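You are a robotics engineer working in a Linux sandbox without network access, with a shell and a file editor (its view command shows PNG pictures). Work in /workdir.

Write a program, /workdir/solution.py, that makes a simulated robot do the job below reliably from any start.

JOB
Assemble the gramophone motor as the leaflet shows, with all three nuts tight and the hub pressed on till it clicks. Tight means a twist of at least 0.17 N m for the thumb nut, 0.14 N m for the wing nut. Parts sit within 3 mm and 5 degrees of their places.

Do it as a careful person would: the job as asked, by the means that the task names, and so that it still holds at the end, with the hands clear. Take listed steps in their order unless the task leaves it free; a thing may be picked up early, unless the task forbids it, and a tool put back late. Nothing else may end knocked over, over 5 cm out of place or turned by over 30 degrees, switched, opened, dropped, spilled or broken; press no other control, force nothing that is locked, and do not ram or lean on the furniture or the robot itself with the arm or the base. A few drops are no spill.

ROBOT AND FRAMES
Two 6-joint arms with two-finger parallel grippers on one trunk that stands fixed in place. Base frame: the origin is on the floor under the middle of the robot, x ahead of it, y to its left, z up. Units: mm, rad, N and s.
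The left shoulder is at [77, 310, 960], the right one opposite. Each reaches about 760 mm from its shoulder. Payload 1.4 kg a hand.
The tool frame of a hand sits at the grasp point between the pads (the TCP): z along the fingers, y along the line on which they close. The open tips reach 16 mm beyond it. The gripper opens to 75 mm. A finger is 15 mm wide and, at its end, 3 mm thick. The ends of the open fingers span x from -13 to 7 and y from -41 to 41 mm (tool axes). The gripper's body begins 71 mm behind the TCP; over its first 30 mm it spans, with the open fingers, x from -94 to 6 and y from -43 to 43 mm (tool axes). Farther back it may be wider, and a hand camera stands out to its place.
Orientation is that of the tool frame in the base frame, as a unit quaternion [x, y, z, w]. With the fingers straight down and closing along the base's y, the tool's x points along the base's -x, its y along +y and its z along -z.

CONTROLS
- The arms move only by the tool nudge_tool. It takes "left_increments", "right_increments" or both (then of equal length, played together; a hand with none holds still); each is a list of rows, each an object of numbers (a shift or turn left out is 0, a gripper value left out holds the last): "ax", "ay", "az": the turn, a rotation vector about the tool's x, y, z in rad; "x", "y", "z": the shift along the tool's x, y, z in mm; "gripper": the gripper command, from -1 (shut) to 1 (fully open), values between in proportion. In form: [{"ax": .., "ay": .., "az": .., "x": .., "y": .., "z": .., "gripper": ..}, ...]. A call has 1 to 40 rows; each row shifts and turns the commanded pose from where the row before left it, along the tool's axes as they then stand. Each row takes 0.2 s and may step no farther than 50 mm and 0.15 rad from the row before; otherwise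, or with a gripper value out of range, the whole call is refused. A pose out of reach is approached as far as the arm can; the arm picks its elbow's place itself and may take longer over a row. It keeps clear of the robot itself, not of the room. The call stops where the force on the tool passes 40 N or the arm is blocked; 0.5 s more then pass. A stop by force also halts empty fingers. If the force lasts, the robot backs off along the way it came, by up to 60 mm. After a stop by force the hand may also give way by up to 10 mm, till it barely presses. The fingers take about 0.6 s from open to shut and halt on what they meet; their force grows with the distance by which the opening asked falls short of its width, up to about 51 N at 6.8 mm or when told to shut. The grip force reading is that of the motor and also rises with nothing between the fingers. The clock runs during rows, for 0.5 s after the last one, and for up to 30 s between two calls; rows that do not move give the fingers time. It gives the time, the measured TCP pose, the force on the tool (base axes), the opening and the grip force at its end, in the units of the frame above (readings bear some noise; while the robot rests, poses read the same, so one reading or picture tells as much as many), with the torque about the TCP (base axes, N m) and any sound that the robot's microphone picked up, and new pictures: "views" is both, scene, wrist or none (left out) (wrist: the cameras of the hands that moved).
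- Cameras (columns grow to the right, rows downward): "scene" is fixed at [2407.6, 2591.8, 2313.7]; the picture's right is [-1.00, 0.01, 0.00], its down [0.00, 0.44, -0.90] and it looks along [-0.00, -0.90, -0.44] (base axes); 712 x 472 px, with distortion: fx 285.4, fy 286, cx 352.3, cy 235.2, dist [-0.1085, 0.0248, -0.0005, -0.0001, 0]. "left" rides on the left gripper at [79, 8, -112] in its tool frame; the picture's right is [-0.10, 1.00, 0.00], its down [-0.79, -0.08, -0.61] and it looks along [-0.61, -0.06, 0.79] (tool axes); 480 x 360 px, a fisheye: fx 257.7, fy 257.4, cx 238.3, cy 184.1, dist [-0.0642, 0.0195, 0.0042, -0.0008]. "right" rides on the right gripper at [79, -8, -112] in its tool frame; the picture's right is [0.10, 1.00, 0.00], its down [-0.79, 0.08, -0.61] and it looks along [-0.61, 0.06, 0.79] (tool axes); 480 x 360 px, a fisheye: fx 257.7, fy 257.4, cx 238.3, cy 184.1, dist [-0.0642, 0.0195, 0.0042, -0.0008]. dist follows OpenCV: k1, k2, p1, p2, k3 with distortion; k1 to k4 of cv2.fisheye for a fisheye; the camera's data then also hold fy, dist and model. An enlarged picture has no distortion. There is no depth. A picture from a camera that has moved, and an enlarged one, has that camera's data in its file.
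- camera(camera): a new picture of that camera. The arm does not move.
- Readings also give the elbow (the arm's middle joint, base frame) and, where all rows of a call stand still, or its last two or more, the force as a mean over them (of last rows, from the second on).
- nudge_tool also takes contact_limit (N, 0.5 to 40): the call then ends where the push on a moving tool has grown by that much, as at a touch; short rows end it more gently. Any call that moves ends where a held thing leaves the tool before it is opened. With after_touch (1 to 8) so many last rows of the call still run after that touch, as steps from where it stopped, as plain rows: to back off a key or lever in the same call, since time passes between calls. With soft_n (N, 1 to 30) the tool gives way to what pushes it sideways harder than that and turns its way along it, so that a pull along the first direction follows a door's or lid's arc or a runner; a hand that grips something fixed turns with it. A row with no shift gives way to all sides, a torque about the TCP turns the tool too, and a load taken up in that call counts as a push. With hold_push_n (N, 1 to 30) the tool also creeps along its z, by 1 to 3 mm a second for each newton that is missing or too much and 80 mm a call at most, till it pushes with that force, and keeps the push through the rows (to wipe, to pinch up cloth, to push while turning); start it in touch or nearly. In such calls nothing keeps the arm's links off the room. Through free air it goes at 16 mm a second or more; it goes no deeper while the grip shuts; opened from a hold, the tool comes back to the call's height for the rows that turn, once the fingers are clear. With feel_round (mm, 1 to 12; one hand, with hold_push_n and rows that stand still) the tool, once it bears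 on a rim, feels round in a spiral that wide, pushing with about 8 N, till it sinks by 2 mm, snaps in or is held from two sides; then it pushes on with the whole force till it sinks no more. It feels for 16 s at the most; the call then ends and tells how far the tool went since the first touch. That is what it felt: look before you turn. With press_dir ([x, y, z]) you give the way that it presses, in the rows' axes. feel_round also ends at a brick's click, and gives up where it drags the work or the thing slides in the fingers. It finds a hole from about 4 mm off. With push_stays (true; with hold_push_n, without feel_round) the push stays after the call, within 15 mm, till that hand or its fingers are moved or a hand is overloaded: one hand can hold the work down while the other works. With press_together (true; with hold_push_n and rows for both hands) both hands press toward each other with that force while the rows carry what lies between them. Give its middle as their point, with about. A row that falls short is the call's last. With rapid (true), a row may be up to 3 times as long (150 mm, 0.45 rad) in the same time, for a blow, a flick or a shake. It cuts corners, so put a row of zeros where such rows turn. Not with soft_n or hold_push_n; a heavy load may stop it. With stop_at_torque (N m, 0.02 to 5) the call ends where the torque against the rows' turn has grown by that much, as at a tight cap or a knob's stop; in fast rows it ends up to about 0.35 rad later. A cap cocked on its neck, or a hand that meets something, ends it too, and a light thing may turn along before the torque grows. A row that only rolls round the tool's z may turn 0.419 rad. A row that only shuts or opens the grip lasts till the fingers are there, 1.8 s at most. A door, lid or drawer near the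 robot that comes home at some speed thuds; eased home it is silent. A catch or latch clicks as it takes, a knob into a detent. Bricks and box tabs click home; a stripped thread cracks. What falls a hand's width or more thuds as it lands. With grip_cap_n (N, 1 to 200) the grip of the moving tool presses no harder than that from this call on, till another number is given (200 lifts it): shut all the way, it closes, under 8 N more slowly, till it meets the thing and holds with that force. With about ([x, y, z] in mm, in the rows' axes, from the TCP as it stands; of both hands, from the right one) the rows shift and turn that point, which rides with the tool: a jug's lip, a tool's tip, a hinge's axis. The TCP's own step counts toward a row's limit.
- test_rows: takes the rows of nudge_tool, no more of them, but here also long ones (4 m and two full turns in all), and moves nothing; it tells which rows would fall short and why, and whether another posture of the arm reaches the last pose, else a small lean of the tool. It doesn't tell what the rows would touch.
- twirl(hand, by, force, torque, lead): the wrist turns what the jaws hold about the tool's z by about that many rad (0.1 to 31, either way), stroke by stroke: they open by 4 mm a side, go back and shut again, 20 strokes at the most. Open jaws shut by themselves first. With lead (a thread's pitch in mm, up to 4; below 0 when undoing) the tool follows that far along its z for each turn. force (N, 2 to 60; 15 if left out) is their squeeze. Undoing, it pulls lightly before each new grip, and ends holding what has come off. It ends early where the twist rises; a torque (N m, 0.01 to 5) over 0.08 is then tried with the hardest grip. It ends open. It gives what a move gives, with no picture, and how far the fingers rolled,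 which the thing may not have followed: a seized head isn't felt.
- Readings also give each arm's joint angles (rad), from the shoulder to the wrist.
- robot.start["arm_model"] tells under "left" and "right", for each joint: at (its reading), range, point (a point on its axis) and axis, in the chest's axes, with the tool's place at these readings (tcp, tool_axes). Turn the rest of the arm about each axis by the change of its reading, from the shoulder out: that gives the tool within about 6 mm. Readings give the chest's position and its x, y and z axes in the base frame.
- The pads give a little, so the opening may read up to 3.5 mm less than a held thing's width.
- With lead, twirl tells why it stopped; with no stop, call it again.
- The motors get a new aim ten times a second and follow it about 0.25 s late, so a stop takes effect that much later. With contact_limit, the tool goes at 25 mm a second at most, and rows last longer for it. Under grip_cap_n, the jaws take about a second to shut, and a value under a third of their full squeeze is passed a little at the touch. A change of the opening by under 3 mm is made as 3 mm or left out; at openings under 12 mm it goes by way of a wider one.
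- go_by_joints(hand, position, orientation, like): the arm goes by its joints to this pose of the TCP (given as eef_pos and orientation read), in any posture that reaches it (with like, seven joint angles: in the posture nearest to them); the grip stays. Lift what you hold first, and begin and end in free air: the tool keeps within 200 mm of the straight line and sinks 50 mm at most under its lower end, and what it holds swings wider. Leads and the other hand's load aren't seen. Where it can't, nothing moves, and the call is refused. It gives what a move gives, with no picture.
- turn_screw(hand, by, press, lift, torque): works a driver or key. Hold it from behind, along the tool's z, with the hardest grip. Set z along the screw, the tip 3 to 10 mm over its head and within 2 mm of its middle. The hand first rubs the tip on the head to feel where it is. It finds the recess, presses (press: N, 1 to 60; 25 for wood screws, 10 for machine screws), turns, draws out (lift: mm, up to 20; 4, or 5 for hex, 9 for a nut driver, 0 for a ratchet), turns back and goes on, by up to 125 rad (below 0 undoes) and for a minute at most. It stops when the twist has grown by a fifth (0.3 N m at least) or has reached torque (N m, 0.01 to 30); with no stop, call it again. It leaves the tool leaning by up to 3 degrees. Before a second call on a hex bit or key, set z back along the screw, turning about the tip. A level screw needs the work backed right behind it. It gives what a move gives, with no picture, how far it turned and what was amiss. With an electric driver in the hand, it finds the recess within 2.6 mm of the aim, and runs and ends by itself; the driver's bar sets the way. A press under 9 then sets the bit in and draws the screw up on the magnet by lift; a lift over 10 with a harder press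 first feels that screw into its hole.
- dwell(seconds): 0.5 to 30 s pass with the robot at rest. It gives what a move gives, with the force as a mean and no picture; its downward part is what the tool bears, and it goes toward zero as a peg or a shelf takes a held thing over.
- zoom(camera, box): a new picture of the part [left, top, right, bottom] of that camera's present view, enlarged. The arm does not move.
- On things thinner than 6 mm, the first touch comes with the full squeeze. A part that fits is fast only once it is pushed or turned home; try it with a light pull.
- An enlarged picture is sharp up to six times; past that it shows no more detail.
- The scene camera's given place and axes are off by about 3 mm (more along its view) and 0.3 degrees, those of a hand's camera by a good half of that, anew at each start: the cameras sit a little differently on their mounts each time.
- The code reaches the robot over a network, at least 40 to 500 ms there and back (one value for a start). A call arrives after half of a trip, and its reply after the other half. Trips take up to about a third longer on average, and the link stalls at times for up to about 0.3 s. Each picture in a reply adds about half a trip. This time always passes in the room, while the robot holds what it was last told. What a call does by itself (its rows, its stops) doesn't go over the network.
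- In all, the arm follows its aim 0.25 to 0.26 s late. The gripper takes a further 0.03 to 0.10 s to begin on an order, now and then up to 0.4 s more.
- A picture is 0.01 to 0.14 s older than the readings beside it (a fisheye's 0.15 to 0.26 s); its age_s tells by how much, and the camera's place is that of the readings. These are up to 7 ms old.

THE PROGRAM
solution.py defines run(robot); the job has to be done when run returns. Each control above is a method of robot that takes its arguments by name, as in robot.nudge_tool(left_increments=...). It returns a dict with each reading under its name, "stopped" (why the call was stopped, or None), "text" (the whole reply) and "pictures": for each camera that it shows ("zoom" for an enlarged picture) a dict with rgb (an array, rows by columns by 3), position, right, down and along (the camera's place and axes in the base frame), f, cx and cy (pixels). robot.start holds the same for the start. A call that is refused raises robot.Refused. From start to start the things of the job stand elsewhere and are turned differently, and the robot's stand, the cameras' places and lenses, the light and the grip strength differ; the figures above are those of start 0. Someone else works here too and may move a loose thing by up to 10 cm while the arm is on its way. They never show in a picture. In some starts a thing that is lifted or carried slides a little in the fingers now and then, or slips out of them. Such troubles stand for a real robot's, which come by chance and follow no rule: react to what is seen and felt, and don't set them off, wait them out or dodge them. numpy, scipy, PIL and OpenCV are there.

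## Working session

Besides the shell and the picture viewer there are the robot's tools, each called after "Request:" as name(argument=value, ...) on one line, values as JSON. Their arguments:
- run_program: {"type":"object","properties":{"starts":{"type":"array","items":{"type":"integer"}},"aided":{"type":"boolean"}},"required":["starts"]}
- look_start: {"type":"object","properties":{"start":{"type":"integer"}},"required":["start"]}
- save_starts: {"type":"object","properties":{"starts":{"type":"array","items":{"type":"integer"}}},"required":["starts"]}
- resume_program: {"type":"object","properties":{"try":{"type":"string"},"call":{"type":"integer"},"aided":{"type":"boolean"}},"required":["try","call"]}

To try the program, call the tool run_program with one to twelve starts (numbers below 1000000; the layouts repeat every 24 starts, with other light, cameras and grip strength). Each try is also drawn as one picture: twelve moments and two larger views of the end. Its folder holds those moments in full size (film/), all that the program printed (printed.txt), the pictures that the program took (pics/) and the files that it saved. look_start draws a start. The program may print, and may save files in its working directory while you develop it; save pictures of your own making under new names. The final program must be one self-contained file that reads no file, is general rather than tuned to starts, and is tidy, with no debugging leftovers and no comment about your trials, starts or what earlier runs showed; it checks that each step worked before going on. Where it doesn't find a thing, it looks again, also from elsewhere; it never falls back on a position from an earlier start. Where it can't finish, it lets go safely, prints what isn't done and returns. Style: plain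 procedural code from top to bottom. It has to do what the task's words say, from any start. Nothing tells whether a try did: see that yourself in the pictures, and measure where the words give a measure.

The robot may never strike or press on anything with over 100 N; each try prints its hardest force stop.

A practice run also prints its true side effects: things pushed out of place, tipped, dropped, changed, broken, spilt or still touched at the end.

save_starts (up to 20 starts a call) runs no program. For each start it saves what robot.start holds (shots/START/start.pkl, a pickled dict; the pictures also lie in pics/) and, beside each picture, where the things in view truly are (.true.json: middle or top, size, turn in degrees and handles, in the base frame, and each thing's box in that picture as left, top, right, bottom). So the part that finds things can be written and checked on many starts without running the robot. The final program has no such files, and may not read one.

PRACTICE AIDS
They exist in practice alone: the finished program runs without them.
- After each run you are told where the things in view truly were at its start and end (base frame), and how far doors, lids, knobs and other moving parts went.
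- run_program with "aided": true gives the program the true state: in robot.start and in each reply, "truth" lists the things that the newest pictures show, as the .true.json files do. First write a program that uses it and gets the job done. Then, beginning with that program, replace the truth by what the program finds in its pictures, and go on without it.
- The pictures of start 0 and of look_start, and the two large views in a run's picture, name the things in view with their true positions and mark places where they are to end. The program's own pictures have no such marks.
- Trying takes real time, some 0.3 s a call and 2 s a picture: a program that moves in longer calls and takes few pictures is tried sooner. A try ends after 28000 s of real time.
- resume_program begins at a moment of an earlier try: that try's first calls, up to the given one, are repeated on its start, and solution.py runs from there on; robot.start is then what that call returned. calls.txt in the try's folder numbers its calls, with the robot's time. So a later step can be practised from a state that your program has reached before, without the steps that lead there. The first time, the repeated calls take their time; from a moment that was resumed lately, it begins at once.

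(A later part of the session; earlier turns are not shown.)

Request:
run_program(starts=[96,97,107,120,121,122,123,124,125,126,127,128], aided=true)

```text
start 96: the program ran to its end; ended at 1029 s after 573 calls; force stops 0; side effects: none; picture: runs/040_start96/film.png
truly, at the start (base frame, mm): spring barrel middle [570.0, 165.0, 768.0], turned -90.0 degrees; second wheel middle [570.0, -220.0, 788.0], turned -90.0 degrees; turntable spindle middle [570.0, -370.0, 805.0], turned -90.0 degrees; governor middle [570.0, -300.0, 789.0], turned -90.0 degrees; speed brake middle [497.0, -360.0, 790.0], turned -90.0 degrees; pillar middle [490.0, -235.0, 791.0], turned -90.0 degrees; pillar middle [490.0, -295.0, 791.0], turned -90.0 degrees; motor bridge middle [475.0, 233.0, 771.0], turned -90.0 degrees; pawl middle [348.0, 209.0, 757.0], turned 122.0 degrees; ratchet wheel middle [692.0, 223.0, 744.0], turned -110.0 degrees; thumb nut middle [395.0, 201.0, 759.0], turned 89.0 degrees; thumb nut middle [331.0, -186.0, 759.0], turned 10.0 degrees; wing nut middle [340.0, 34.0, 760.0], turned -109.0 degrees; turntable hub middle [622.0, 67.0, 768.0], turned 104.0 degrees; bridge rest middle [475.0, 233.0, 757.0], turned -90.0 degrees; motor bed middle [465.0, -35.0, 804.0], turned -90.0 degrees
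truly, at the end (base frame, mm): spring barrel middle [465.0, 15.0, 786.0], turned -134.0 degrees; second wheel middle [465.0, -30.0, 798.0], turned -37.0 degrees; turntable spindle middle [465.0, -66.0, 813.0], turned -45.0 degrees; governor middle [465.0, -94.0, 799.0], turned -15.0 degrees; speed brake middle [436.0, -94.0, 798.0], turned -90.0 degrees; pillar middle [465.0, 65.0, 799.0], turned -38.0 degrees; pillar middle [465.0, -135.0, 799.0], turned -150.0 degrees; motor bridge middle [465.0, -35.0, 839.0], turned -90.0 degrees; pawl middle [469.0, -12.0, 843.0], turned -89.0 degrees; ratchet wheel middle [465.0, 15.0, 842.0], turned -151.0 degrees; thumb nut middle [465.0, 65.0, 845.0], turned 67.0 degrees; thumb nut middle [465.0, -135.0, 845.0], turned -5.0 degrees; wing nut middle [465.0, 15.0, 857.0], turned 135.0 degrees; turntable hub middle [465.0, -66.0, 861.0], turned 88.0 degrees; bridge rest middle [475.0, 233.0, 757.0], turned -90.0 degrees; peg board middle [529.0, -295.0, 767.0], turned -90.0 degrees
546 t=985 r=2748/2278]   ov169 bed_offset left score 0.66/1044 moved [ 0.8 -2.   1.6 -0.2 -0.3 -0.3] 
[547 t=985 r=2750/2280]   ov170 HEIGHT wing nut -0.0 score 0.63 [ -0.1  50.6 104.5] head 45 tilt 0 TRUE [  0.  50. 105.] d [ 0. -1.  1.] yaw 135.0 tilt 0
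[547 t=985 r=2750/2280] checkpoint wing nut
[547 t=985 r=2750/2280] PLAN hub left cost 2.2 leans 36 35 from [159.78 102.16  16.06] to SEAT
[548 t=989 r=2753/2283]   travel left miss [ 1.   0.8  2.3 -0.7 -0.2  0.1] gap 67.8 
[549 t=989 r=2755/2284]   ov171 identify left ['hub'] [159.78 102.16  16.06] -> True (hub merit 0.56 score 0.63 [159.3 102.5  16.6] head -29 tilt 0 TRUE [157. 102.  16.] d [-2. -1. -1.] yaw 104.0 tilt 0)
[551 t=992 r=2758/2287]   ov172 refit left hub score 0.67/849 moved [-1.4 -0.6  0.2  0.1 -0.1  0. ] [157.8 101.9  16.7] head -29 tilt 0 TRUE [157. 102.  16.] d [-1.  0. -1.] yaw 104.0 tilt 0
[552 t=994 r=2759/2288]     steer drop 0.0 miss [ 0.4 -0.9 -1.8 -0.2 -0.2  0.2] z 26.9 slack 4.1 Fz 0.0
[553 t=994 r=2760/2289]     steer drop 0.0 miss [ 0.8 -1.2  0.4 -0.1 -0.1  0.2] z 24.7 slack 3.4 Fz 1.0
[555 t=999 r=2774/2303]   took hub True gap 46.6 grip force 51.2
[556 t=1001 r=2778/2307]   travel left miss [ 1.8 -1.7  5.8 -0.6 -0.4  0.2] gap 46.6 weight 1.0
[557 t=1001 r=2780/2308]   ov173 held hub True score 0.63 moved [-0.1 -0.1  0.1  0.1  0.2 -0.1] gap 46.6 [ -1.7 -29.2 130.2] head -45 tilt 1 TRUE [ -2. -29. 129.] d [-0.  0. -1.] yaw 88.0 tilt 1
[558 t=1001 r=2782/2309]   ov174 bed_offset left score 0.54/1314 moved [-0.2  0.4  2.  -0.2 -0.3 -0. ] 
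[559 t=1004 r=2784/2312]     steer drop 0.0 miss [ 0.3 -0.1 -0.2 -0.3 -0.1  0.3] z 140.9 slack -3.4 Fz -1.3
[560 t=1004 r=2785/2312]   ov175 bed_offset left score 0.55/1347 moved [-0.2 -0.1  0.1 -0.   0.  -0.1] 
[561 t=1005 r=2787/2314]     steer drop 6.0 miss [ 0.1  0.4  5.4 -0.   0.  -0.2] z 135.9 slack -2.2 Fz -0.9
[562 t=1007 r=2794/2322]     steer drop 8.0 miss [ 1.3 -0.5  9.9 -0.1 -0.1  0.2] z 126.0 slack 5.7 Fz -1.5
[562 t=1007 r=2794/2322]   touch_down True goal [ -4.27 -26.68 119.85]
[563 t=1009 r=2803/2331]   lowered, height -1.5
[567 t=1016 r=2845/2372] HEARD snap
[567 t=1018 r=2845/2372]   pressed True [ 0.7 -1.2 19.1]
[571 t=1024 r=2873/2400]   ov176 bed_offset left score 0.55/1079 moved [-0.4  1.8  1.2 -0.  -0.3  0.1] 
[572 t=1024 r=2875/2401]   ov177 HEIGHT hub -1.6 score 0.70 [  1.7 -32.4 108.4] head -45 tilt 0 TRUE [  0. -31. 109.] d [-2.  1.  1.] yaw 88.0 tilt 0
[572 t=1024 r=2875/2401] checkpoint hub
The motor is assembled.

start 97: the program ran to its end; ended at 1181 s after 705 calls; force stops 0; side effects: none; picture: runs/040_start97/film.png
truly, at the start (base frame, mm): spring barrel middle [664.0, 239.0, 756.0], turned 113.0 degrees; turntable spindle middle [570.0, -370.0, 805.0], turned -90.0 degrees; governor middle [570.0, -300.0, 789.0], turned -90.0 degrees; speed brake middle [497.0, -360.0, 790.0], turned -90.0 degrees; pillar middle [490.0, -235.0, 791.0], turned -90.0 degrees; pillar middle [490.0, -295.0, 791.0], turned -90.0 degrees; motor bridge middle [475.0, 233.0, 771.0], turned -90.0 degrees; pawl middle [361.0, 141.0, 757.0], turned 121.0 degrees; ratchet wheel middle [558.0, 176.0, 756.0], turned 27.0 degrees; thumb nut middle [344.0, -198.0, 759.0], turned -60.0 degrees; thumb nut middle [367.0, 208.0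, 759.0], turned -106.0 degrees; wing nut middle [314.0, -77.0, 750.0], turned -179.0 degrees; turntable hub middle [615.0, 6.0, 768.0], turned -164.0 degrees; motor bed middle [465.0, -35.0, 804.0], turned -90.0 degrees; repair board middle [475.0, -35.0, 746.0], turned -90.0 degrees; bridge rest middle [475.0, 233.0, 757.0], turned -90.0 degrees
truly, at the end (base frame, mm): spring barrel middle [465.0, 15.0, 786.0], turned 56.0 degrees; second wheel middle [465.0, -30.0, 798.0], turned -35.0 degrees; turntable spindle middle [465.0, -66.0, 813.0], turned -60.0 degrees; governor middle [465.0, -94.0, 799.0], turned -15.0 degrees; speed brake middle [436.0, -94.0, 798.0], turned -90.0 degrees; pillar middle [465.0, 64.0, 799.0], turned -62.0 degrees; pillar middle [465.0, -135.0, 799.0], turned 160.0 degrees; motor bridge middle [465.0, -35.0, 839.0], turned -90.0 degrees; pawl middle [469.0, -11.0, 843.0], turned -90.0 degrees; ratchet wheel middle [465.0, 15.0, 842.0], turned -36.0 degrees; thumb nut middle [465.0, -135.0, 845.0], turned -48.0 degrees; thumb nut middle [465.0, 65.0, 845.0], turned -136.0 degrees; wing nut middle [465.0, 15.0, 857.0], turned 120.0 degrees; turntable hub middle [465.0, -66.0, 861.0], turned -163.0 degrees; bridge rest middle [475.0, 233.0, 757.0], turned -90.0 degrees; peg board middle [535.0, -270.0, 767.0], turned -94.0 degrees
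591]   ov209 bed_offset left score 0.60/1147 moved [-0.1 -2.3  3.2 -0.3 -0.3 -0.3] 
[679 t=1140 r=3161/2592]   ov210 HEIGHT wing nut -2.3 score 0.55 [ -0.5  51.2 102.2] head 29 tilt 0 TRUE [  0.  50. 105.] d [ 1. -1.  3.] yaw 120.0 tilt 0
[679 t=1140 r=3161/2592] checkpoint wing nut
[679 t=1140 r=3162/2592] PLAN hub left cost 2.9 leans 40 40 from [151.66  40.73  16.07] to SEAT
[680 t=1145 r=3164/2595]   travel left miss [-2.3  1.8 -4.9  0.2  0.5  0.2] gap 67.9 
[681 t=1145 r=3166/2595]   ov211 identify left ['hub'] [151.66  40.73  16.07] -> True (hub merit 0.57 score 0.57 [151.7  40.2  16.6] head -48 tilt 0 TRUE [150.  41.  16.] d [-2.  1. -1.] yaw -164.0 tilt 0)
[683 t=1147 r=3169/2598]   ov212 refit left hub score 0.64/830 moved [-2.1 -0.9  0.8 -0.2  0.2  0. ] [149.6  39.4  17.4] head -46 tilt 0 TRUE [150.  41.  16.] d [ 0.  2. -1.] yaw -164.0 tilt 0
[684 t=1149 r=3170/2599]     steer drop 0.0 miss [-0.9 -0.1 -0.8 -0.2  0.1  0.2] z 26.0 slack 1.2 Fz 1.5
[686 t=1152 r=3183/2613]   took hub True gap 46.4 grip force 55.0
[687 t=1155 r=3187/2616]   travel left miss [ 1.5 -3.6  7.2 -0.8 -0.8  0.4] gap 46.4 weight 1.3
[688 t=1155 r=3188/2617]   ov213 held hub True score 0.57 moved [-0.3 -0.3 -0.1 -0.   0.1  0. ] gap 46.4 [ -2.7 -28.  129.6] head -45 tilt 1 TRUE [ -3. -28. 127.] d [-0. -0. -3.] yaw -164.0 tilt 1
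[689 t=1155 r=3190/2618]   ov214 bed_offset left score 0.49/1331 moved [-1.   0.3  2.1  0.1 -0.1 -0.1] 
[690 t=1157 r=3193/2621]     steer drop 0.0 miss [ 0.  -0.6  1.4 -0.1 -0.3  0.3] z 140.3 slack -5.9 Fz -1.9
[691 t=1157 r=3194/2622]   ov215 bed_offset left score 0.48/1329 moved [-0.1 -0.3 -0.1  0.   0.   0.1] 
[692 t=1158 r=3196/2624]     steer drop 5.1 miss [-0.5 -0.4  2.   0.3 -0.   0.1] z 138.1 slack -3.0 Fz -0.7
[693 t=1159 r=3197/2625]     steer drop 3.1 miss [-0.4 -0.3  1.8 -0.2  0.4 -0.2] z 136.4 slack -1.8 Fz -1.9
[694 t=1161 r=3204/2632]     steer drop 7.8 miss [ 0.1 -1.5 10.2 -0.1 -0.1  0. ] z 126.2 slack 5.6 Fz -0.8
[694 t=1161 r=3204/2632]   touch_down True goal [ -4.47 -27.29 120.58]
[695 t=1163 r=3214/2642]   lowered, height -0.5
[699 t=1169 r=3253/2681] HEARD snap
[699 t=1171 r=3253/2681]   pressed True [-0.7  1.6 19. ]
[703 t=1177 r=3278/2706]   ov216 bed_offset left score 0.47/1079 moved [-0.5  1.4  1.4  0.1 -0.1  0. ] 
[704 t=1177 r=3280/2707]   ov217 HEIGHT hub -1.4 score 0.62 [  0.7 -31.6 108.6] head -45 tilt 0 TRUE [  0. -31. 109.] d [-1.  1.  0.] yaw -163.0 tilt 0
[704 t=1177 r=3280/2707] checkpoint hub
The motor is assembled.

start 107: the program ran to its end; ended at 1409 s after 776 calls; force stops 0; side effects: none; picture: runs/040_start107/film.png
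truly, at the start (base frame, mm): spring barrel middle [668.0, 274.0, 756.0], turned 92.0 degrees; second wheel middle [570.0, -170.0, 788.0], turned -90.0 degrees; turntable spindle middle [570.0, -320.0, 805.0], turned -90.0 degrees; governor middle [570.0, -250.0, 789.0], turned -90.0 degrees; speed brake middle [497.0, -310.0, 790.0], turned -90.0 degrees; pillar middle [490.0, -185.0, 791.0], turned -90.0 degrees; pillar middle [490.0, -245.0, 791.0], turned -90.0 degrees; motor bridge middle [475.0, 283.0, 771.0], turned -90.0 degrees; pawl middle [368.0, 199.0, 757.0], turned 100.0 degrees; ratchet wheel middle [549.0, 207.0, 756.0], turned 25.0 degrees; thumb nut middle [375.0, 57.0, 759.0], turned -71.0 degrees; thumb nut middle [326.0, 10.0, 759.0], turned -167.0 degrees; wing nut middle [361.0, 279.0, 760.0], turned 102.0 degrees; turntable hub middle [640.0, 350.0, 756.0], turned -4.0 degrees; bridge rest middle [475.0, 283.0, 757.0], turned -90.0 degrees; motor bed middle [465.0, 15.0, 804.0], turned -90.0 degrees
truly, at the end (base frame, mm): spring barrel middle [465.0, 65.0, 786.0], turned 177.0 degrees; second wheel middle [465.0, 20.0, 798.0], turned -35.0 degrees; turntable spindle middle [465.0, -16.0, 813.0], turned -62.0 degrees; governor middle [465.0, -44.0, 799.0], turned -15.0 degrees; speed brake middle [436.0, -44.0, 798.0], turned -90.0 degrees; pillar middle [465.0, 115.0, 799.0], turned -84.0 degrees; pillar middle [465.0, -85.0, 799.0], turned 172.0 degrees; motor bridge middle [465.0, 15.0, 839.0], turned -90.0 degrees; pawl middle [469.0, 39.0, 843.0], turned -90.0 degrees; ratchet wheel middle [465.0, 65.0, 842.0], turned -38.0 degrees; thumb nut middle [465.0, 115.0, 845.0], turned -36.0 degrees; thumb nut middle [465.0, -85.0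, 845.0], turned 159.0 degrees; wing nut middle [465.0, 65.0, 857.0], turned 49.0 degrees; turntable hub middle [464.0, -15.0, 861.0], turned -44.0 degrees; bridge rest middle [475.0, 283.0, 757.0], turned -90.0 degrees; peg board middle [529.0, -245.0, 767.0], turned -90.0 degrees
-0.  -0.1  0.7] gap 67.7 
[749 t=1358 r=3549/3005]   ov232 identify left ['hub'] [193.13 346.49   4.28] -> True (hub merit 0.67 score 0.67 [178.  335.8   4.1] head 6 tilt 0 TRUE [175. 335.   4.] d [-3. -1. -0.] yaw -4.0 tilt 0)
[749 t=1358 r=3549/3005]   took hub False gap 67.7 grip force 0.0
[749 t=1358 r=3549/3005] PLAN hub left cost 2.0 leans 35 35 from [177.97 335.76   4.12] to SEAT
[750 t=1362 r=3550/3007]   travel left miss [-0.8  2.2  4.7 -0.  -0.3  0.4] gap 67.7 
[751 t=1362 r=3552/3007]   ov233 identify left ['hub'] [177.97 335.76   4.12] -> True (hub merit 0.66 score 0.67 [176.7 336.7   5.4] head 2 tilt 0 TRUE [175. 335.   4.] d [-2. -2. -1.] yaw -4.0 tilt 0)
[753 t=1365 r=3554/3010]   ov234 refit left hub score 0.65/791 moved [-0.1 -2.1 -0.5  0.2 -0.  -0.1] [176.5 334.6   4.9] head -5 tilt 0 TRUE [175. 335.   4.] d [-2.  0. -1.] yaw -4.0 tilt 0
[754 t=1367 r=3555/3010]     steer drop 0.0 miss [-0.7 -1.  -0.7  0.2  0.  -0.1] z 13.9 slack 1.1 Fz 0.7
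[756 t=1371 r=3559/3014]   took hub True gap 46.6 grip force 56.0
[757 t=1375 r=3563/3018]   travel left miss [-0.2 -0.9  2.9 -0.1 -0.5  0.3] gap 46.6 weight 1.0
[758 t=1375 r=3564/3019]   ov235 held hub True score 0.64 moved [-0.4 -0.2  0.1 -0.1  0.2  0.1] gap 46.6 [  0.1 -30.4 133. ] head -45 tilt 1 TRUE [  1. -30. 132.] d [ 1.  0. -1.] yaw -44.0 tilt 1
[759 t=1375 r=3566/3020]   ov236 bed_offset left score 0.55/1261 moved [-1.2 -0.4  1.4 -0.1 -0.2 -0.2] 
[760 t=1378 r=3568/3022]     steer drop 0.0 miss [-0.8  0.3 -1.  -0.4 -0.3  0. ] z 142.4 slack -1.6 Fz -1.9
[761 t=1378 r=3569/3023]   ov237 bed_offset left score 0.55/1262 moved [-0.1 -0.5 -0.1  0.  -0.  -0. ] 
[762 t=1380 r=3570/3024]     steer drop 6.0 miss [-0.2 -0.9  5.6 -0.1  0.2 -0. ] z 136.7 slack -1.2 Fz -0.3
[763 t=1381 r=3571/3026]     steer drop 1.9 miss [-0.2  0.3  0.7  0.1  0.3 -0. ] z 136.0 slack 0.1 Fz -0.4
[764 t=1383 r=3579/3034]     steer drop 7.7 miss [ 0.6 -1.3  8.6  0.1  0.1 -0.1] z 127.4 slack 8.2 Fz -0.7
[764 t=1383 r=3579/3034]   touch_down True goal [ -4.66 -28.32 120.32]
[765 t=1385 r=3588/3043]   lowered, height -0.7
[770 t=1394 r=3646/3101] HEARD snap
[770 t=1396 r=3646/3101]   pressed True [ 3.2 -2.8 23.6]
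[774 t=1403 r=3675/3129]   ov238 bed_offset left score 0.54/1002 moved [-0.3  0.9  1.  -0.1 -0.1  0. ] 
[775 t=1403 r=3676/3130]   ov239 HEIGHT hub -1.7 score 0.70 [  0.2 -30.6 108.3] head -45 tilt 1 TRUE [ -1. -30. 109.] d [-1.  1.  1.] yaw -44.0 tilt 1
[775 t=1403 r=3676/3130] checkpoint hub
The motor is assembled.

start 120: the program ran to its end; ended at 1131 s after 538 calls; force stops 0; side effects: none; picture: runs/040_start120/film.png
truly, at the start (base frame, mm): spring barrel middle [570.0, 165.0, 768.0], turned -90.0 degrees; second wheel middle [570.0, -220.0, 788.0], turned -90.0 degrees; turntable spindle middle [570.0, -370.0, 805.0], turned -90.0 degrees; governor middle [570.0, -300.0, 789.0], turned -90.0 degrees; speed brake middle [497.0, -360.0, 790.0], turned -90.0 degrees; pillar middle [490.0, -235.0, 791.0], turned -90.0 degrees; pillar middle [490.0, -295.0, 791.0], turned -90.0 degrees; motor bridge middle [475.0, 233.0, 771.0], turned -90.0 degrees; pawl middle [348.0, 209.0, 757.0], turned 122.0 degrees; ratchet wheel middle [692.0, 223.0, 744.0], turned -110.0 degrees; thumb nut middle [395.0, 201.0, 759.0], turned 89.0 degrees; thumb nut middle [331.0, -186.0, 759.0], turned 10.0 degrees; wing nut middle [340.0, 34.0, 760.0], turned -109.0 degrees; turntable hub middle [622.0, 67.0, 768.0], turned 104.0 degrees; bridge rest middle [475.0, 233.0, 757.0], turned -90.0 degrees; peg board middle [530.0, -295.0, 767.0], turned -90.0 degrees
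truly, at the end (base frame, mm): spring barrel middle [465.0, 15.0, 786.0], turned -134.0 degrees; second wheel middle [465.0, -30.0, 798.0], turned -35.0 degrees; turntable spindle middle [465.0, -66.0, 813.0], turned -46.0 degrees; governor middle [465.0, -94.0, 799.0], turned -15.0 degrees; speed brake middle [437.0, -94.0, 798.0], turned -90.0 degrees; pillar middle [465.0, 65.0, 799.0], turned -34.0 degrees; pillar middle [465.0, -136.0, 799.0], turned -150.0 degrees; motor bridge middle [465.0, -35.0, 839.0], turned -90.0 degrees; pawl middle [469.0, -11.0, 843.0], turned -89.0 degrees; ratchet wheel middle [465.0, 15.0, 842.0], turned -145.0 degrees; thumb nut middle [465.0, 65.0, 845.0], turned 67.0 degrees; thumb nut middle [465.0, -135.0, 845.0], turned -3.0 degrees; wing nut middle [465.0, 15.0, 857.0], turned 136.0 degrees; turntable hub middle [465.0, -66.0, 861.0], turned 87.0 degrees; bridge rest middle [475.0, 233.0, 757.0], turned -90.0 degrees; peg board middle [529.0, -295.0, 767.0], turned -90.0 degrees
ub left cost 2.2 leans 36 35 from [159.27 102.81  16.34] to SEAT
[510 t=1081 r=2853/2426]   travel left miss [ 1.7  0.9  0.1 -0.5 -0.3  0.4] gap 67.7 
[511 t=1081 r=2855/2427]   ov160 identify left ['hub'] [159.27 102.81  16.34] -> True (hub merit 0.55 score 0.58 [158.8 103.6  16.6] head -27 tilt 0 TRUE [157. 102.  16.] d [-2. -2. -1.] yaw 104.0 tilt 0)
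[513 t=1085 r=2858/2430]   ov161 refit left hub score 0.64/850 moved [-2.2 -1.3  0.   0.2 -0.1  0. ] [156.6 102.3  16.6] head -28 tilt 0 TRUE [157. 102.  16.] d [ 0. -0. -1.] yaw 104.0 tilt 0
[514 t=1087 r=2859/2431]     steer drop 0.0 miss [-0.2 -1.1 -1.7  0.3 -0.  -0. ] z 26.7 slack 3.6 Fz 1.1
[515 t=1088 r=2860/2432]     steer drop 0.0 miss [ 0.1 -0.3  0.7  0.  -0.4 -0.1] z 24.3 slack 2.5 Fz 0.6
[517 t=1092 r=2874/2446]   took hub True gap 46.6 grip force 51.1
[518 t=1095 r=2878/2450]   travel left miss [-0.9 -1.4  5.8 -0.7 -0.7  0.2] gap 46.6 weight 1.6
[519 t=1095 r=2880/2451]   ov162 held hub True score 0.59 moved [-0.5 -0.2 -0.1 -0.1  0.1  0.1] gap 46.6 [  0.8 -29.4 131.1] head -45 tilt 1 TRUE [  0. -29. 129.] d [-1.  0. -2.] yaw 87.0 tilt 1
[520 t=1095 r=2882/2453]   ov163 bed_offset left score 0.51/1273 moved [-0.   0.8  1.7 -0.1 -0.3  0.2] 
[521 t=1098 r=2884/2455]     steer drop 0.0 miss [-0.6  0.5  0.6 -0.4 -0.2 -0.1] z 139.7 slack -4.3 Fz -0.8
[522 t=1098 r=2886/2457]   ov164 bed_offset left score 0.50/1298 moved [-0.7 -0.8 -0.1 -0.   0.  -0.1] 
[523 t=1100 r=2888/2459]     steer drop 5.7 miss [ 0.7 -1.2  5.1 -0.2 -0.   0. ] z 134.3 slack -4.1 Fz -0.6
[524 t=1102 r=2890/2461]     steer drop 0.6 miss [ 1.  -0.9  0.1 -0.2 -0.   0. ] z 134.2 slack -3.6 Fz -1.6
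[525 t=1103 r=2891/2462]     steer drop 0.5 miss [ 0.1  1.2 -1.6  0.1  0.3  0.2] z 135.8 slack -1.3 Fz -0.6
[526 t=1104 r=2893/2464]     steer drop 2.0 miss [ 0.1  0.   2.6  0.2 -0.   0.2] z 133.1 slack -2.0 Fz -2.2
[527 t=1107 r=2901/2472]     steer drop 5.9 miss [ 1.5 -0.9  8.4  0.1  0.1 -0.2] z 124.7 slack 5.4 Fz -1.0
[527 t=1107 r=2901/2472]   touch_down True goal [ -4.66 -26.77 119.22]
[528 t=1109 r=2912/2483]   lowered, height -0.8
[532 t=1116 r=2958/2529] HEARD snap
[532 t=1118 r=2958/2529]   pressed True [ 2.1 -2.4 19. ]
[536 t=1125 r=2982/2553]   ov165 bed_offset left score 0.52/1088 moved [ 0.3  1.4  1.2 -0.2 -0.4  0.1] 
[537 t=1125 r=2984/2554]   ov166 HEIGHT hub -1.1 score 0.67 [  0.7 -31.9 108.9] head -45 tilt 0 TRUE [  0. -31. 109.] d [-1.  1.  0.] yaw 87.0 tilt 0
[537 t=1125 r=2984/2554] checkpoint hub
The motor is assembled.

start 121: the program ran to its end; ended at 1169 s after 601 calls; force stops 0; side effects: none; picture: runs/040_start121/film.png
truly, at the start (base frame, mm): spring barrel middle [664.0, 239.0, 756.0], turned 113.0 degrees; second wheel middle [570.0, -220.0, 788.0], turned -90.0 degrees; turntable spindle middle [570.0, -370.0, 805.0], turned -90.0 degrees; governor middle [570.0, -300.0, 789.0], turned -90.0 degrees; speed brake middle [497.0, -360.0, 790.0], turned -90.0 degrees; pillar middle [490.0, -235.0, 791.0], turned -90.0 degrees; pillar middle [490.0, -295.0, 791.0], turned -90.0 degrees; motor bridge middle [475.0, 233.0, 771.0], turned -90.0 degrees; pawl middle [361.0, 141.0, 757.0], turned 121.0 degrees; ratchet wheel middle [558.0, 176.0, 756.0], turned 27.0 degrees; thumb nut middle [344.0, -198.0, 759.0], turned -60.0 degrees; thumb nut middle [367.0, 208.0, 759.0], turned -106.0 degrees; wing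 nut middle [314.0, -77.0, 750.0], turned -179.0 degrees; turntable hub middle [615.0, 6.0, 768.0], turned -164.0 degrees; motor bed middle [465.0, -35.0, 804.0], turned -90.0 degrees; repair board middle [475.0, -35.0, 746.0], turned -90.0 degrees
truly, at the end (base frame, mm): spring barrel middle [465.0, 15.0, 786.0], turned 56.0 degrees; second wheel middle [465.0, -30.0, 798.0], turned -31.0 degrees; turntable spindle middle [465.0, -66.0, 813.0], turned -57.0 degrees; governor middle [465.0, -94.0, 799.0], turned -15.0 degrees; speed brake middle [437.0, -94.0, 798.0], turned -90.0 degrees; pillar middle [465.0, 65.0, 799.0], turned -35.0 degrees; pillar middle [465.0, -135.0, 799.0], turned -171.0 degrees; motor bridge middle [465.0, -35.0, 839.0], turned -90.0 degrees; pawl middle [469.0, -12.0, 843.0], turned -91.0 degrees; ratchet wheel middle [465.0, 15.0, 842.0], turned -28.0 degrees; thumb nut middle [465.0, -135.0, 845.0], turned -66.0 degrees; thumb nut middle [465.0, 65.0, 845.0], turned -128.0 degrees; wing nut middle [465.0, 15.0, 857.0], turned 120.0 degrees; turntable hub middle [465.0, -66.0, 861.0], turned -164.0 degrees; bridge rest middle [475.0, 233.0, 757.0], turned -90.0 degrees; peg board middle [529.0, -295.0, 767.0], turned -90.0 degrees
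2/2533]   ov178 bed_offset left score 0.69/1068 moved [-0.8 -1.2  0.3 -0.   0.  -0.1] 
[575 t=1122 r=3053/2534]   ov179 HEIGHT wing nut 0.6 score 0.59 [ -0.1  50.6 105.1] head 30 tilt 0 TRUE [  0.  50. 105.] d [ 0. -1. -0.] yaw 120.0 tilt 0
[575 t=1122 r=3053/2534] checkpoint wing nut
[575 t=1122 r=3054/2534] PLAN hub left cost 2.9 leans 41 40 from [151.5   40.45  16.12] to SEAT
[576 t=1126 r=3056/2536]   travel left miss [ 0.6 -0.3  1.6 -0.3 -0.3 -0.2] gap 67.6 
[577 t=1126 r=3058/2537]   ov180 identify left ['hub'] [151.5   40.45  16.12] -> True (hub merit 0.59 score 0.60 [152.2  39.8  16.5] head -41 tilt 0 TRUE [150.  41.  16.] d [-2.  1. -1.] yaw -164.0 tilt 0)
[579 t=1130 r=3060/2540]   ov181 refit left hub score 0.70/833 moved [-2.6 -1.   0.6 -0.   0.  -0. ] [149.6  38.9  17.1] head -45 tilt 0 TRUE [150.  41.  16.] d [ 0.  2. -1.] yaw -164.0 tilt 0
[580 t=1131 r=3061/2541]     steer drop 0.0 miss [ 0.1 -1.2 -1.  -0.1 -0.1  0.1] z 26.0 slack 3.3 Fz 0.7
[582 t=1136 r=3069/2548]   took hub True gap 46.5 grip force 54.7
[583 t=1138 r=3072/2551]   travel left miss [ 1.1 -1.5  5.3 -0.5 -1.1  0.5] gap 46.5 weight 1.5
[584 t=1138 r=3073/2552]   ov182 held hub True score 0.67 moved [-0.  -0.  -0.1 -0.1 -0.1  0.1] gap 46.5 [ -1.4 -29.8 130.6] head -45 tilt 1 TRUE [ -1. -29. 130.] d [ 0.  1. -1.] yaw -164.0 tilt 1
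[585 t=1138 r=3074/2553]   ov183 bed_offset left score 0.57/1304 moved [-0.9 -0.4  1.8  0.  -0.2  0.1] 
[586 t=1141 r=3076/2555]     steer drop 0.0 miss [-0.7 -1.5 -0.2 -0.2 -0.1  0.2] z 141.9 slack -3.5 Fz -2.1
[587 t=1141 r=3078/2556]   ov184 bed_offset left score 0.57/1303 moved [-0.6 -0.5  0.  -0.  -0.  -0.1] 
[588 t=1143 r=3079/2558]     steer drop 6.0 miss [-0.7 -0.2  2.3  0.2  0.2 -0.2] z 139.9 slack 0.6 Fz -0.4
[589 t=1144 r=3080/2559]     steer drop 4.7 miss [-0.5 -0.4  3.8  0.5  0.2 -0.1] z 136.1 slack 1.5 Fz -0.8
[590 t=1146 r=3086/2565]     steer drop 7.4 miss [ 0.6 -0.5 10.1 -0.3  0.2 -0.4] z 126.0 slack 8.4 Fz -0.6
[590 t=1146 r=3086/2565]   touch_down True goal [ -6.02 -27.38 120.72]
[591 t=1148 r=3095/2573]   lowered, height -0.6
[595 t=1155 r=3143/2621] HEARD snap
[595 t=1157 r=3143/2621]   pressed True [ 0.4 -0.8 20. ]
[599 t=1164 r=3172/2650]   ov185 bed_offset left score 0.58/1052 moved [ 0.1  0.9  1.4 -0.  -0.2  0.1] 
[600 t=1164 r=3174/2652]   ov186 HEIGHT hub -1.5 score 0.70 [  0.6 -31.6 108.5] head -45 tilt 0 TRUE [  0. -31. 109.] d [-1.  1.  1.] yaw -164.0 tilt 0
[600 t=1164 r=3174/2652] checkpoint hub
The motor is assembled.

start 122: the program ran to its end; ended at 936 s after 576 calls; force stops 0; side effects: none; picture: runs/040_start122/film.png
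truly, at the start (base frame, mm): spring barrel middle [623.0, 223.0, 768.0], turned 45.0 degrees; turntable spindle middle [570.0, -420.0, 805.0], turned -90.0 degrees; governor middle [570.0, -350.0, 789.0], turned -90.0 degrees; speed brake middle [497.0, -410.0, 790.0], turned -90.0 degrees; pillar middle [490.0, -285.0, 791.0], turned -90.0 degrees; pillar middle [490.0, -345.0, 791.0], turned -90.0 degrees; motor bridge middle [475.0, 183.0, 771.0], turned -90.0 degrees; pawl middle [341.0, -14.0, 757.0], turned 74.0 degrees; ratchet wheel middle [593.0, 44.0, 756.0], turned -95.0 degrees; thumb nut middle [411.0, -416.0, 759.0], turned -180.0 degrees; thumb nut middle [411.0, -297.0, 759.0], turned -51.0 degrees; wing nut middle [391.0, 87.0, 760.0], turned -32.0 degrees; turntable hub middle [594.0, -62.0, 768.0], turned -126.0 degrees; bridge rest middle [475.0, 183.0, 757.0], turned -90.0 degrees; motor bed middle [465.0, -85.0, 804.0], turned -90.0 degrees; repair board middle [475.0, -85.0, 746.0], turned -90.0 degrees
truly, at the end (base frame, mm): spring barrel middle [465.0, -35.0, 786.0], turned -29.0 degrees; second wheel middle [465.0, -80.0, 798.0], turned -15.0 degrees; turntable spindle middle [465.0, -116.0, 813.0], turned -46.0 degrees; governor middle [465.0, -144.0, 799.0], turned -15.0 degrees; speed brake middle [436.0, -144.0, 798.0], turned -90.0 degrees; pillar middle [465.0, 14.0, 799.0], turned -16.0 degrees; pillar middle [464.0, -185.0, 799.0], turned -166.0 degrees; motor bridge middle [465.0, -85.0, 839.0], turned -90.0 degrees; pawl middle [469.0, -61.0, 843.0], turned -90.0 degrees; ratchet wheel middle [465.0, -35.0, 842.0], turned -142.0 degrees; thumb nut middle [465.0, -185.0, 845.0], turned -156.0 degrees; thumb nut middle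 [465.0, 15.0, 845.0], turned -35.0 degrees; wing nut middle [465.0, -35.0, 857.0], turned -180.0 degrees; turntable hub middle [465.0, -116.0, 861.0], turned -156.0 degrees; peg board middle [529.0, -344.0, 767.0], turned -90.0 degrees; bridge rest middle [475.0, 183.0, 757.0], turned -90.0 degrees
ravel right miss [ 0.2  0.1 -2.9 -0.1  0.5  0.2] gap 67.6 
[548 t=901 r=2650/2183]   ov175 identify right ['hub'] [128.93  20.88  16.27] -> True (hub merit 0.65 score 0.65 [127.8  23.2  15.6] head 58 tilt 0 TRUE [129.  23.  16.] d [ 1. -0.  0.] yaw -126.0 tilt 0)
[550 t=903 r=2652/2185]   ov176 refit right hub score 0.70/846 moved [ 1.8  1.8  1.8  0.  -0.4  0.1] [129.6  25.   17.4] head 60 tilt 0 TRUE [129.  23.  16.] d [-1. -2. -1.] yaw -126.0 tilt 0
[551 t=904 r=2653/2185]     steer drop 0.0 miss [ 0.3  0.3 -0.9 -0.2 -0.  -0.1] z 26.7 slack 1.6 Fz 0.8
[553 t=908 r=2663/2195]   took hub True gap 46.2 grip force 56.8
[554 t=910 r=2666/2198]   travel right miss [ 1.5  1.5  4.3  0.3 -0.9 -0. ] gap 46.2 weight 1.5
[555 t=910 r=2667/2199]   ov177 held hub True score 0.60 moved [-0.2  0.2 -0.3 -0.  -0.   0. ] gap 46.2 [ -1.6 -32.5 131.6] head 30 tilt 1 TRUE [ -1. -34. 131.] d [ 1. -1. -1.] yaw -156.0 tilt 1
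[556 t=910 r=2669/2200]   ov178 bed_offset right score 0.53/1411 moved [-1.3  0.8  1.5 -0.2 -0.2 -0.2] 
[557 t=912 r=2671/2202]     steer drop 0.0 miss [-0.2  0.4 -0.9 -0.1 -0.4  0.1] z 142.6 slack -2.5 Fz -1.4
[558 t=912 r=2672/2203]   ov179 bed_offset right score 0.53/1404 moved [ 0.1  0.  -0.2 -0.2 -0.  -0. ] 
[559 t=913 r=2673/2205]     steer drop 6.0 miss [ 0.2 -0.4  3.9 -0.2  0.3  0.1] z 138.2 slack -1.0 Fz -0.2
[560 t=914 r=2674/2206]     steer drop 3.1 miss [ 0.9 -0.2  2.3 -0.2  0.2  0.1] z 135.9 slack -0.1 Fz -1.1
[561 t=914 r=2675/2207]     steer drop 0.8 miss [ 0.8  0.3  0.6 -0.2  0.2  0.1] z 135.3 slack 0.1 Fz -0.9
[562 t=915 r=2676/2208]     steer drop 0.3 miss [ 0.8  0.3 -0.1 -0.2  0.2  0.1] z 135.4 slack 0.5 Fz 0.1
[563 t=916 r=2678/2209]     steer drop 0.4 miss [ 0.1 -0.9  1.4  0.  -0.  -0.3] z 134.0 slack -0.4 Fz -1.5
[564 t=917 r=2679/2210]     steer drop 0.3 miss [-0.6  0.1 -0.3 -0.1  0.1 -0.1] z 134.4 slack 0.2 Fz -0.6
[565 t=918 r=2686/2217]     steer drop 5.8 miss [ 0.3  0.6  9.   0.4 -0.4  0. ] z 125.3 slack 3.8 Fz -0.9
[565 t=918 r=2686/2217]   touch_down True goal [ -6.09 -33.04 120.51]
[566 t=920 r=2694/2225]   lowered, height -0.4
[570 t=925 r=2738/2269] HEARD snap
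[570 t=927 r=2738/2269]   pressed True [ 0.2 -0.6 21.4]
[574 t=932 r=2759/2290]   ov180 bed_offset right score 0.55/1421 moved [-0.9 -0.8  1.3 -0.3  0.  -0.3] 
[575 t=932 r=2761/2291]   ov181 HEIGHT hub -1.4 score 0.65 [  0.7 -30.8 108.6] head 30 tilt 0 TRUE [  0. -31. 109.] d [-1. -0.  0.] yaw -156.0 tilt 0
[575 t=932 r=2761/2291] checkpoint hub
The motor is assembled.

start 123: the program ran to its end; ended at 991 s after 565 calls; force stops 0; side effects: none; picture: runs/040_start123/film.png
truly, at the start (base frame, mm): spring barrel middle [570.0, 165.0, 768.0], turned -90.0 degrees; second wheel middle [570.0, -220.0, 788.0], turned -90.0 degrees; turntable spindle middle [570.0, -370.0, 805.0], turned -90.0 degrees; governor middle [570.0, -300.0, 789.0], turned -90.0 degrees; speed brake middle [497.0, -360.0, 790.0], turned -90.0 degrees; pillar middle [490.0, -235.0, 791.0], turned -90.0 degrees; pillar middle [490.0, -295.0, 791.0], turned -90.0 degrees; motor bridge middle [475.0, 233.0, 771.0], turned -90.0 degrees; pawl middle [438.0, -280.0, 757.0], turned 161.0 degrees; ratchet wheel middle [700.0, 216.0, 744.0], turned 127.0 degrees; thumb nut middle [413.0, 145.0, 759.0], turned -148.0 degrees; thumb nut middle [337.0, 160.0, 759.0], turned 165.0 degrees; wing nut middle [396.0, 262.0, 760.0], turned -128.0 degrees; turntable hub middle [555.0, 301.0, 768.0], turned -33.0 degrees; peg board middle [530.0, -295.0, 767.0], turned -90.0 degrees; bridge rest middle [475.0, 233.0, 757.0], turned -90.0 degrees
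truly, at the end (base frame, mm): spring barrel middle [465.0, 15.0, 786.0], turned -149.0 degrees; second wheel middle [465.0, -30.0, 798.0], turned -37.0 degrees; turntable spindle middle [465.0, -66.0, 813.0], turned -45.0 degrees; governor middle [465.0, -94.0, 799.0], turned -15.0 degrees; speed brake middle [436.0, -94.0, 798.0], turned -90.0 degrees; pillar middle [465.0, 65.0, 799.0], turned -39.0 degrees; pillar middle [465.0, -136.0, 799.0], turned 174.0 degrees; motor bridge middle [465.0, -35.0, 839.0], turned -90.0 degrees; pawl middle [469.0, -11.0, 843.0], turned -89.0 degrees; ratchet wheel middle [465.0, 15.0, 842.0], turned 79.0 degrees; thumb nut middle [465.0, -135.0, 845.0], turned 157.0 degrees; thumb nut middle [465.0, 65.0, 845.0], turned 149.0 degrees; wing nut middle [465.0, 15.0, 857.0], turned 137.0 degrees; turntable hub middle [465.0, -66.0, 861.0], turned -90.0 degrees; bridge rest middle [475.0, 233.0, 757.0], turned -90.0 degrees; peg board middle [529.0, -296.0, 767.0], turned -90.0 degrees
37 t=947 r=2586/2138] PLAN hub left cost 1.7 leans 31 30 from [ 91.09 338.53  16.25] to SEAT
[538 t=951 r=2589/2140]   travel left miss [-1.1 -1.   3.1 -0.1 -0.2  0.1] gap 67.5 
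[539 t=951 r=2591/2141]   ov171 identify left ['hub'] [ 91.09 338.53  16.25] -> True (hub merit 0.70 score 0.73 [ 91.2 339.5  16.5] head 16 tilt 0 TRUE [ 90. 336.  16.] d [-1. -3. -0.] yaw -33.0 tilt 0)
[541 t=954 r=2594/2144]   ov172 refit left hub score 0.70/897 moved [-1.7 -0.2  0.8 -0.2  0.  -0. ] [ 89.5 339.3  17.3] head 11 tilt 0 TRUE [ 90. 336.  16.] d [ 1. -3. -1.] yaw -33.0 tilt 0
[542 t=955 r=2595/2145]     steer drop 0.0 miss [-1.2  1.3 -1.5 -0.1 -0.1  0.1] z 27.6 slack 2.3 Fz 0.8
[543 t=956 r=2596/2145]     steer drop 0.0 miss [-1.5 -0.6 -0.9 -0.   0.1  0.1] z 26.9 slack 2.8 Fz 1.0
[545 t=960 r=2605/2155]   took hub True gap 46.4 grip force 59.9
[546 t=964 r=2610/2159]   travel left miss [-0.9 -1.4 -1.8  0.1 -0.1  0.3] gap 46.4 weight 0.9
[547 t=964 r=2611/2160]   ov173 held hub True score 0.67 moved [ 0.   0.   0.  -0.1 -0.1  0. ] gap 46.4 [  1.  -28.7 137.5] head -45 tilt 0 TRUE [  2. -28. 137.] d [ 1.  1. -1.] yaw -89.0 tilt 0
[548 t=964 r=2613/2162]   ov174 bed_offset left score 0.61/962 moved [-1.2 -0.   1.2 -0.1 -0.  -0.2] 
[549 t=966 r=2615/2164]     steer drop 0.0 miss [-0.2 -0.4 -1.8 -0.1 -0.2  0.2] z 142.8 slack 2.0 Fz -0.7
[550 t=966 r=2616/2165]   ov175 bed_offset left score 0.61/962 moved [-0.1 -0.2  0.   0.  -0.  -0. ] 
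[551 t=968 r=2617/2166]     steer drop 6.0 miss [ 2.   1.   7.9  0.1 -0.   0.2] z 134.6 slack -0.2 Fz 0.1
[552 t=969 r=2618/2167]     steer drop 0.3 miss [ 1.6  0.6  0.5  0.  -0.2  0.2] z 134.1 slack -0.4 Fz -1.1
[553 t=970 r=2619/2168]     steer drop 0.3 miss [ 1.6  0.8 -0.   0.  -0.1  0.1] z 134.1 slack -0.1 Fz -2.9
[554 t=971 r=2621/2169]     steer drop 0.3 miss [-0.6 -0.1 -0.6 -0.   0.1 -0. ] z 134.7 slack 0.9 Fz -1.4
[555 t=973 r=2626/2175]     steer drop 6.8 miss [-0.3 -1.5 11.6 -0.2  0.  -0.3] z 123.2 slack 4.2 Fz -0.7
[555 t=973 r=2626/2175]   touch_down True goal [ -4.2  -28.35 119.98]
[556 t=974 r=2636/2185]   lowered, height -0.6
[559 t=978 r=2667/2216] HEARD snap
[559 t=980 r=2667/2216]   pressed True [ 2.  -2.2 16. ]
[563 t=985 r=2689/2237]   ov176 bed_offset left score 0.61/1016 moved [-0.2  0.8  0.9 -0.2 -0.  -0.2] 
[564 t=985 r=2690/2238]   ov177 HEIGHT hub -1.7 score 0.74 [  0.9 -31.9 108.3] head -45 tilt 0 TRUE [  0. -31. 109.] d [-1.  1.  1.] yaw -90.0 tilt 0
[564 t=985 r=2690/2238] checkpoint hub
The motor is assembled.

start 124: the program ran to its end; ended at 972 s after 625 calls; force stops 0; side effects: none; picture: runs/040_start124/film.png
truly, at the start (base frame, mm): spring barrel middle [651.0, 140.0, 763.0], turned -109.0 degrees; second wheel middle [570.0, -320.0, 788.0], turned -90.0 degrees; turntable spindle middle [570.0, -470.0, 805.0], turned -90.0 degrees; governor middle [570.0, -400.0, 789.0], turned -90.0 degrees; speed brake middle [497.0, -460.0, 790.0], turned -90.0 degrees; pillar middle [490.0, -335.0, 791.0], turned -90.0 degrees; pillar middle [490.0, -395.0, 791.0], turned -90.0 degrees; motor bridge middle [475.0, 133.0, 771.0], turned -90.0 degrees; pawl middle [341.0, -98.0, 757.0], turned -80.0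 degrees; ratchet wheel middle [542.0, 34.0, 756.0], turned 171.0 degrees; thumb nut middle [422.0, -470.0, 759.0], turned 100.0 degrees; thumb nut middle [398.0, -413.0, 759.0], turned -27.0 degrees; wing nut middle [390.0, 159.0, 760.0], turned 77.0 degrees; turntable hub middle [587.0, -78.0, 768.0], turned 28.0 degrees; peg board middle [530.0, -395.0, 767.0], turned -90.0 degrees; bridge rest middle [475.0, 133.0, 757.0], turned -90.0 degrees
truly, at the end (base frame, mm): spring barrel middle [465.0, -85.0, 786.0], turned -120.0 degrees; second wheel middle [465.0, -130.0, 798.0], turned -15.0 degrees; turntable spindle middle [464.0, -166.0, 813.0], turned -61.0 degrees; governor middle [465.0, -194.0, 799.0], turned 8.0 degrees; speed brake middle [436.0, -195.0, 798.0], turned -90.0 degrees; pillar middle [465.0, -35.0, 799.0], turned -15.0 degrees; pillar middle [464.0, -235.0, 799.0], turned -175.0 degrees; motor bridge middle [465.0, -135.0, 839.0], turned -90.0 degrees; pawl middle [468.0, -111.0, 843.0], turned -89.0 degrees; ratchet wheel middle [465.0, -85.0, 842.0], turned -136.0 degrees; thumb nut middle [465.0, -235.0, 845.0], turned 132.0 degrees; thumb nut middle [465.0, -35.0, 845.0], turned -8.0 degrees; wing nut middle [465.0, -85.0, 857.0], turned 49.0 degrees; turntable hub middle [464.0, -166.0, 861.0], turned -27.0 degrees; peg board middle [529.0, -395.0, 767.0], turned -90.0 degrees; motor bed middle [465.0, -135.0, 804.0], turned -90.0 degrees
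 right ['hub'] [125.87  56.92  16.22] -> True (hub merit 0.56 score 0.63 [124.8  59.2  17. ] head 65 tilt 0 TRUE [122.  57.  16.] d [-3. -2. -1.] yaw 28.0 tilt 0)
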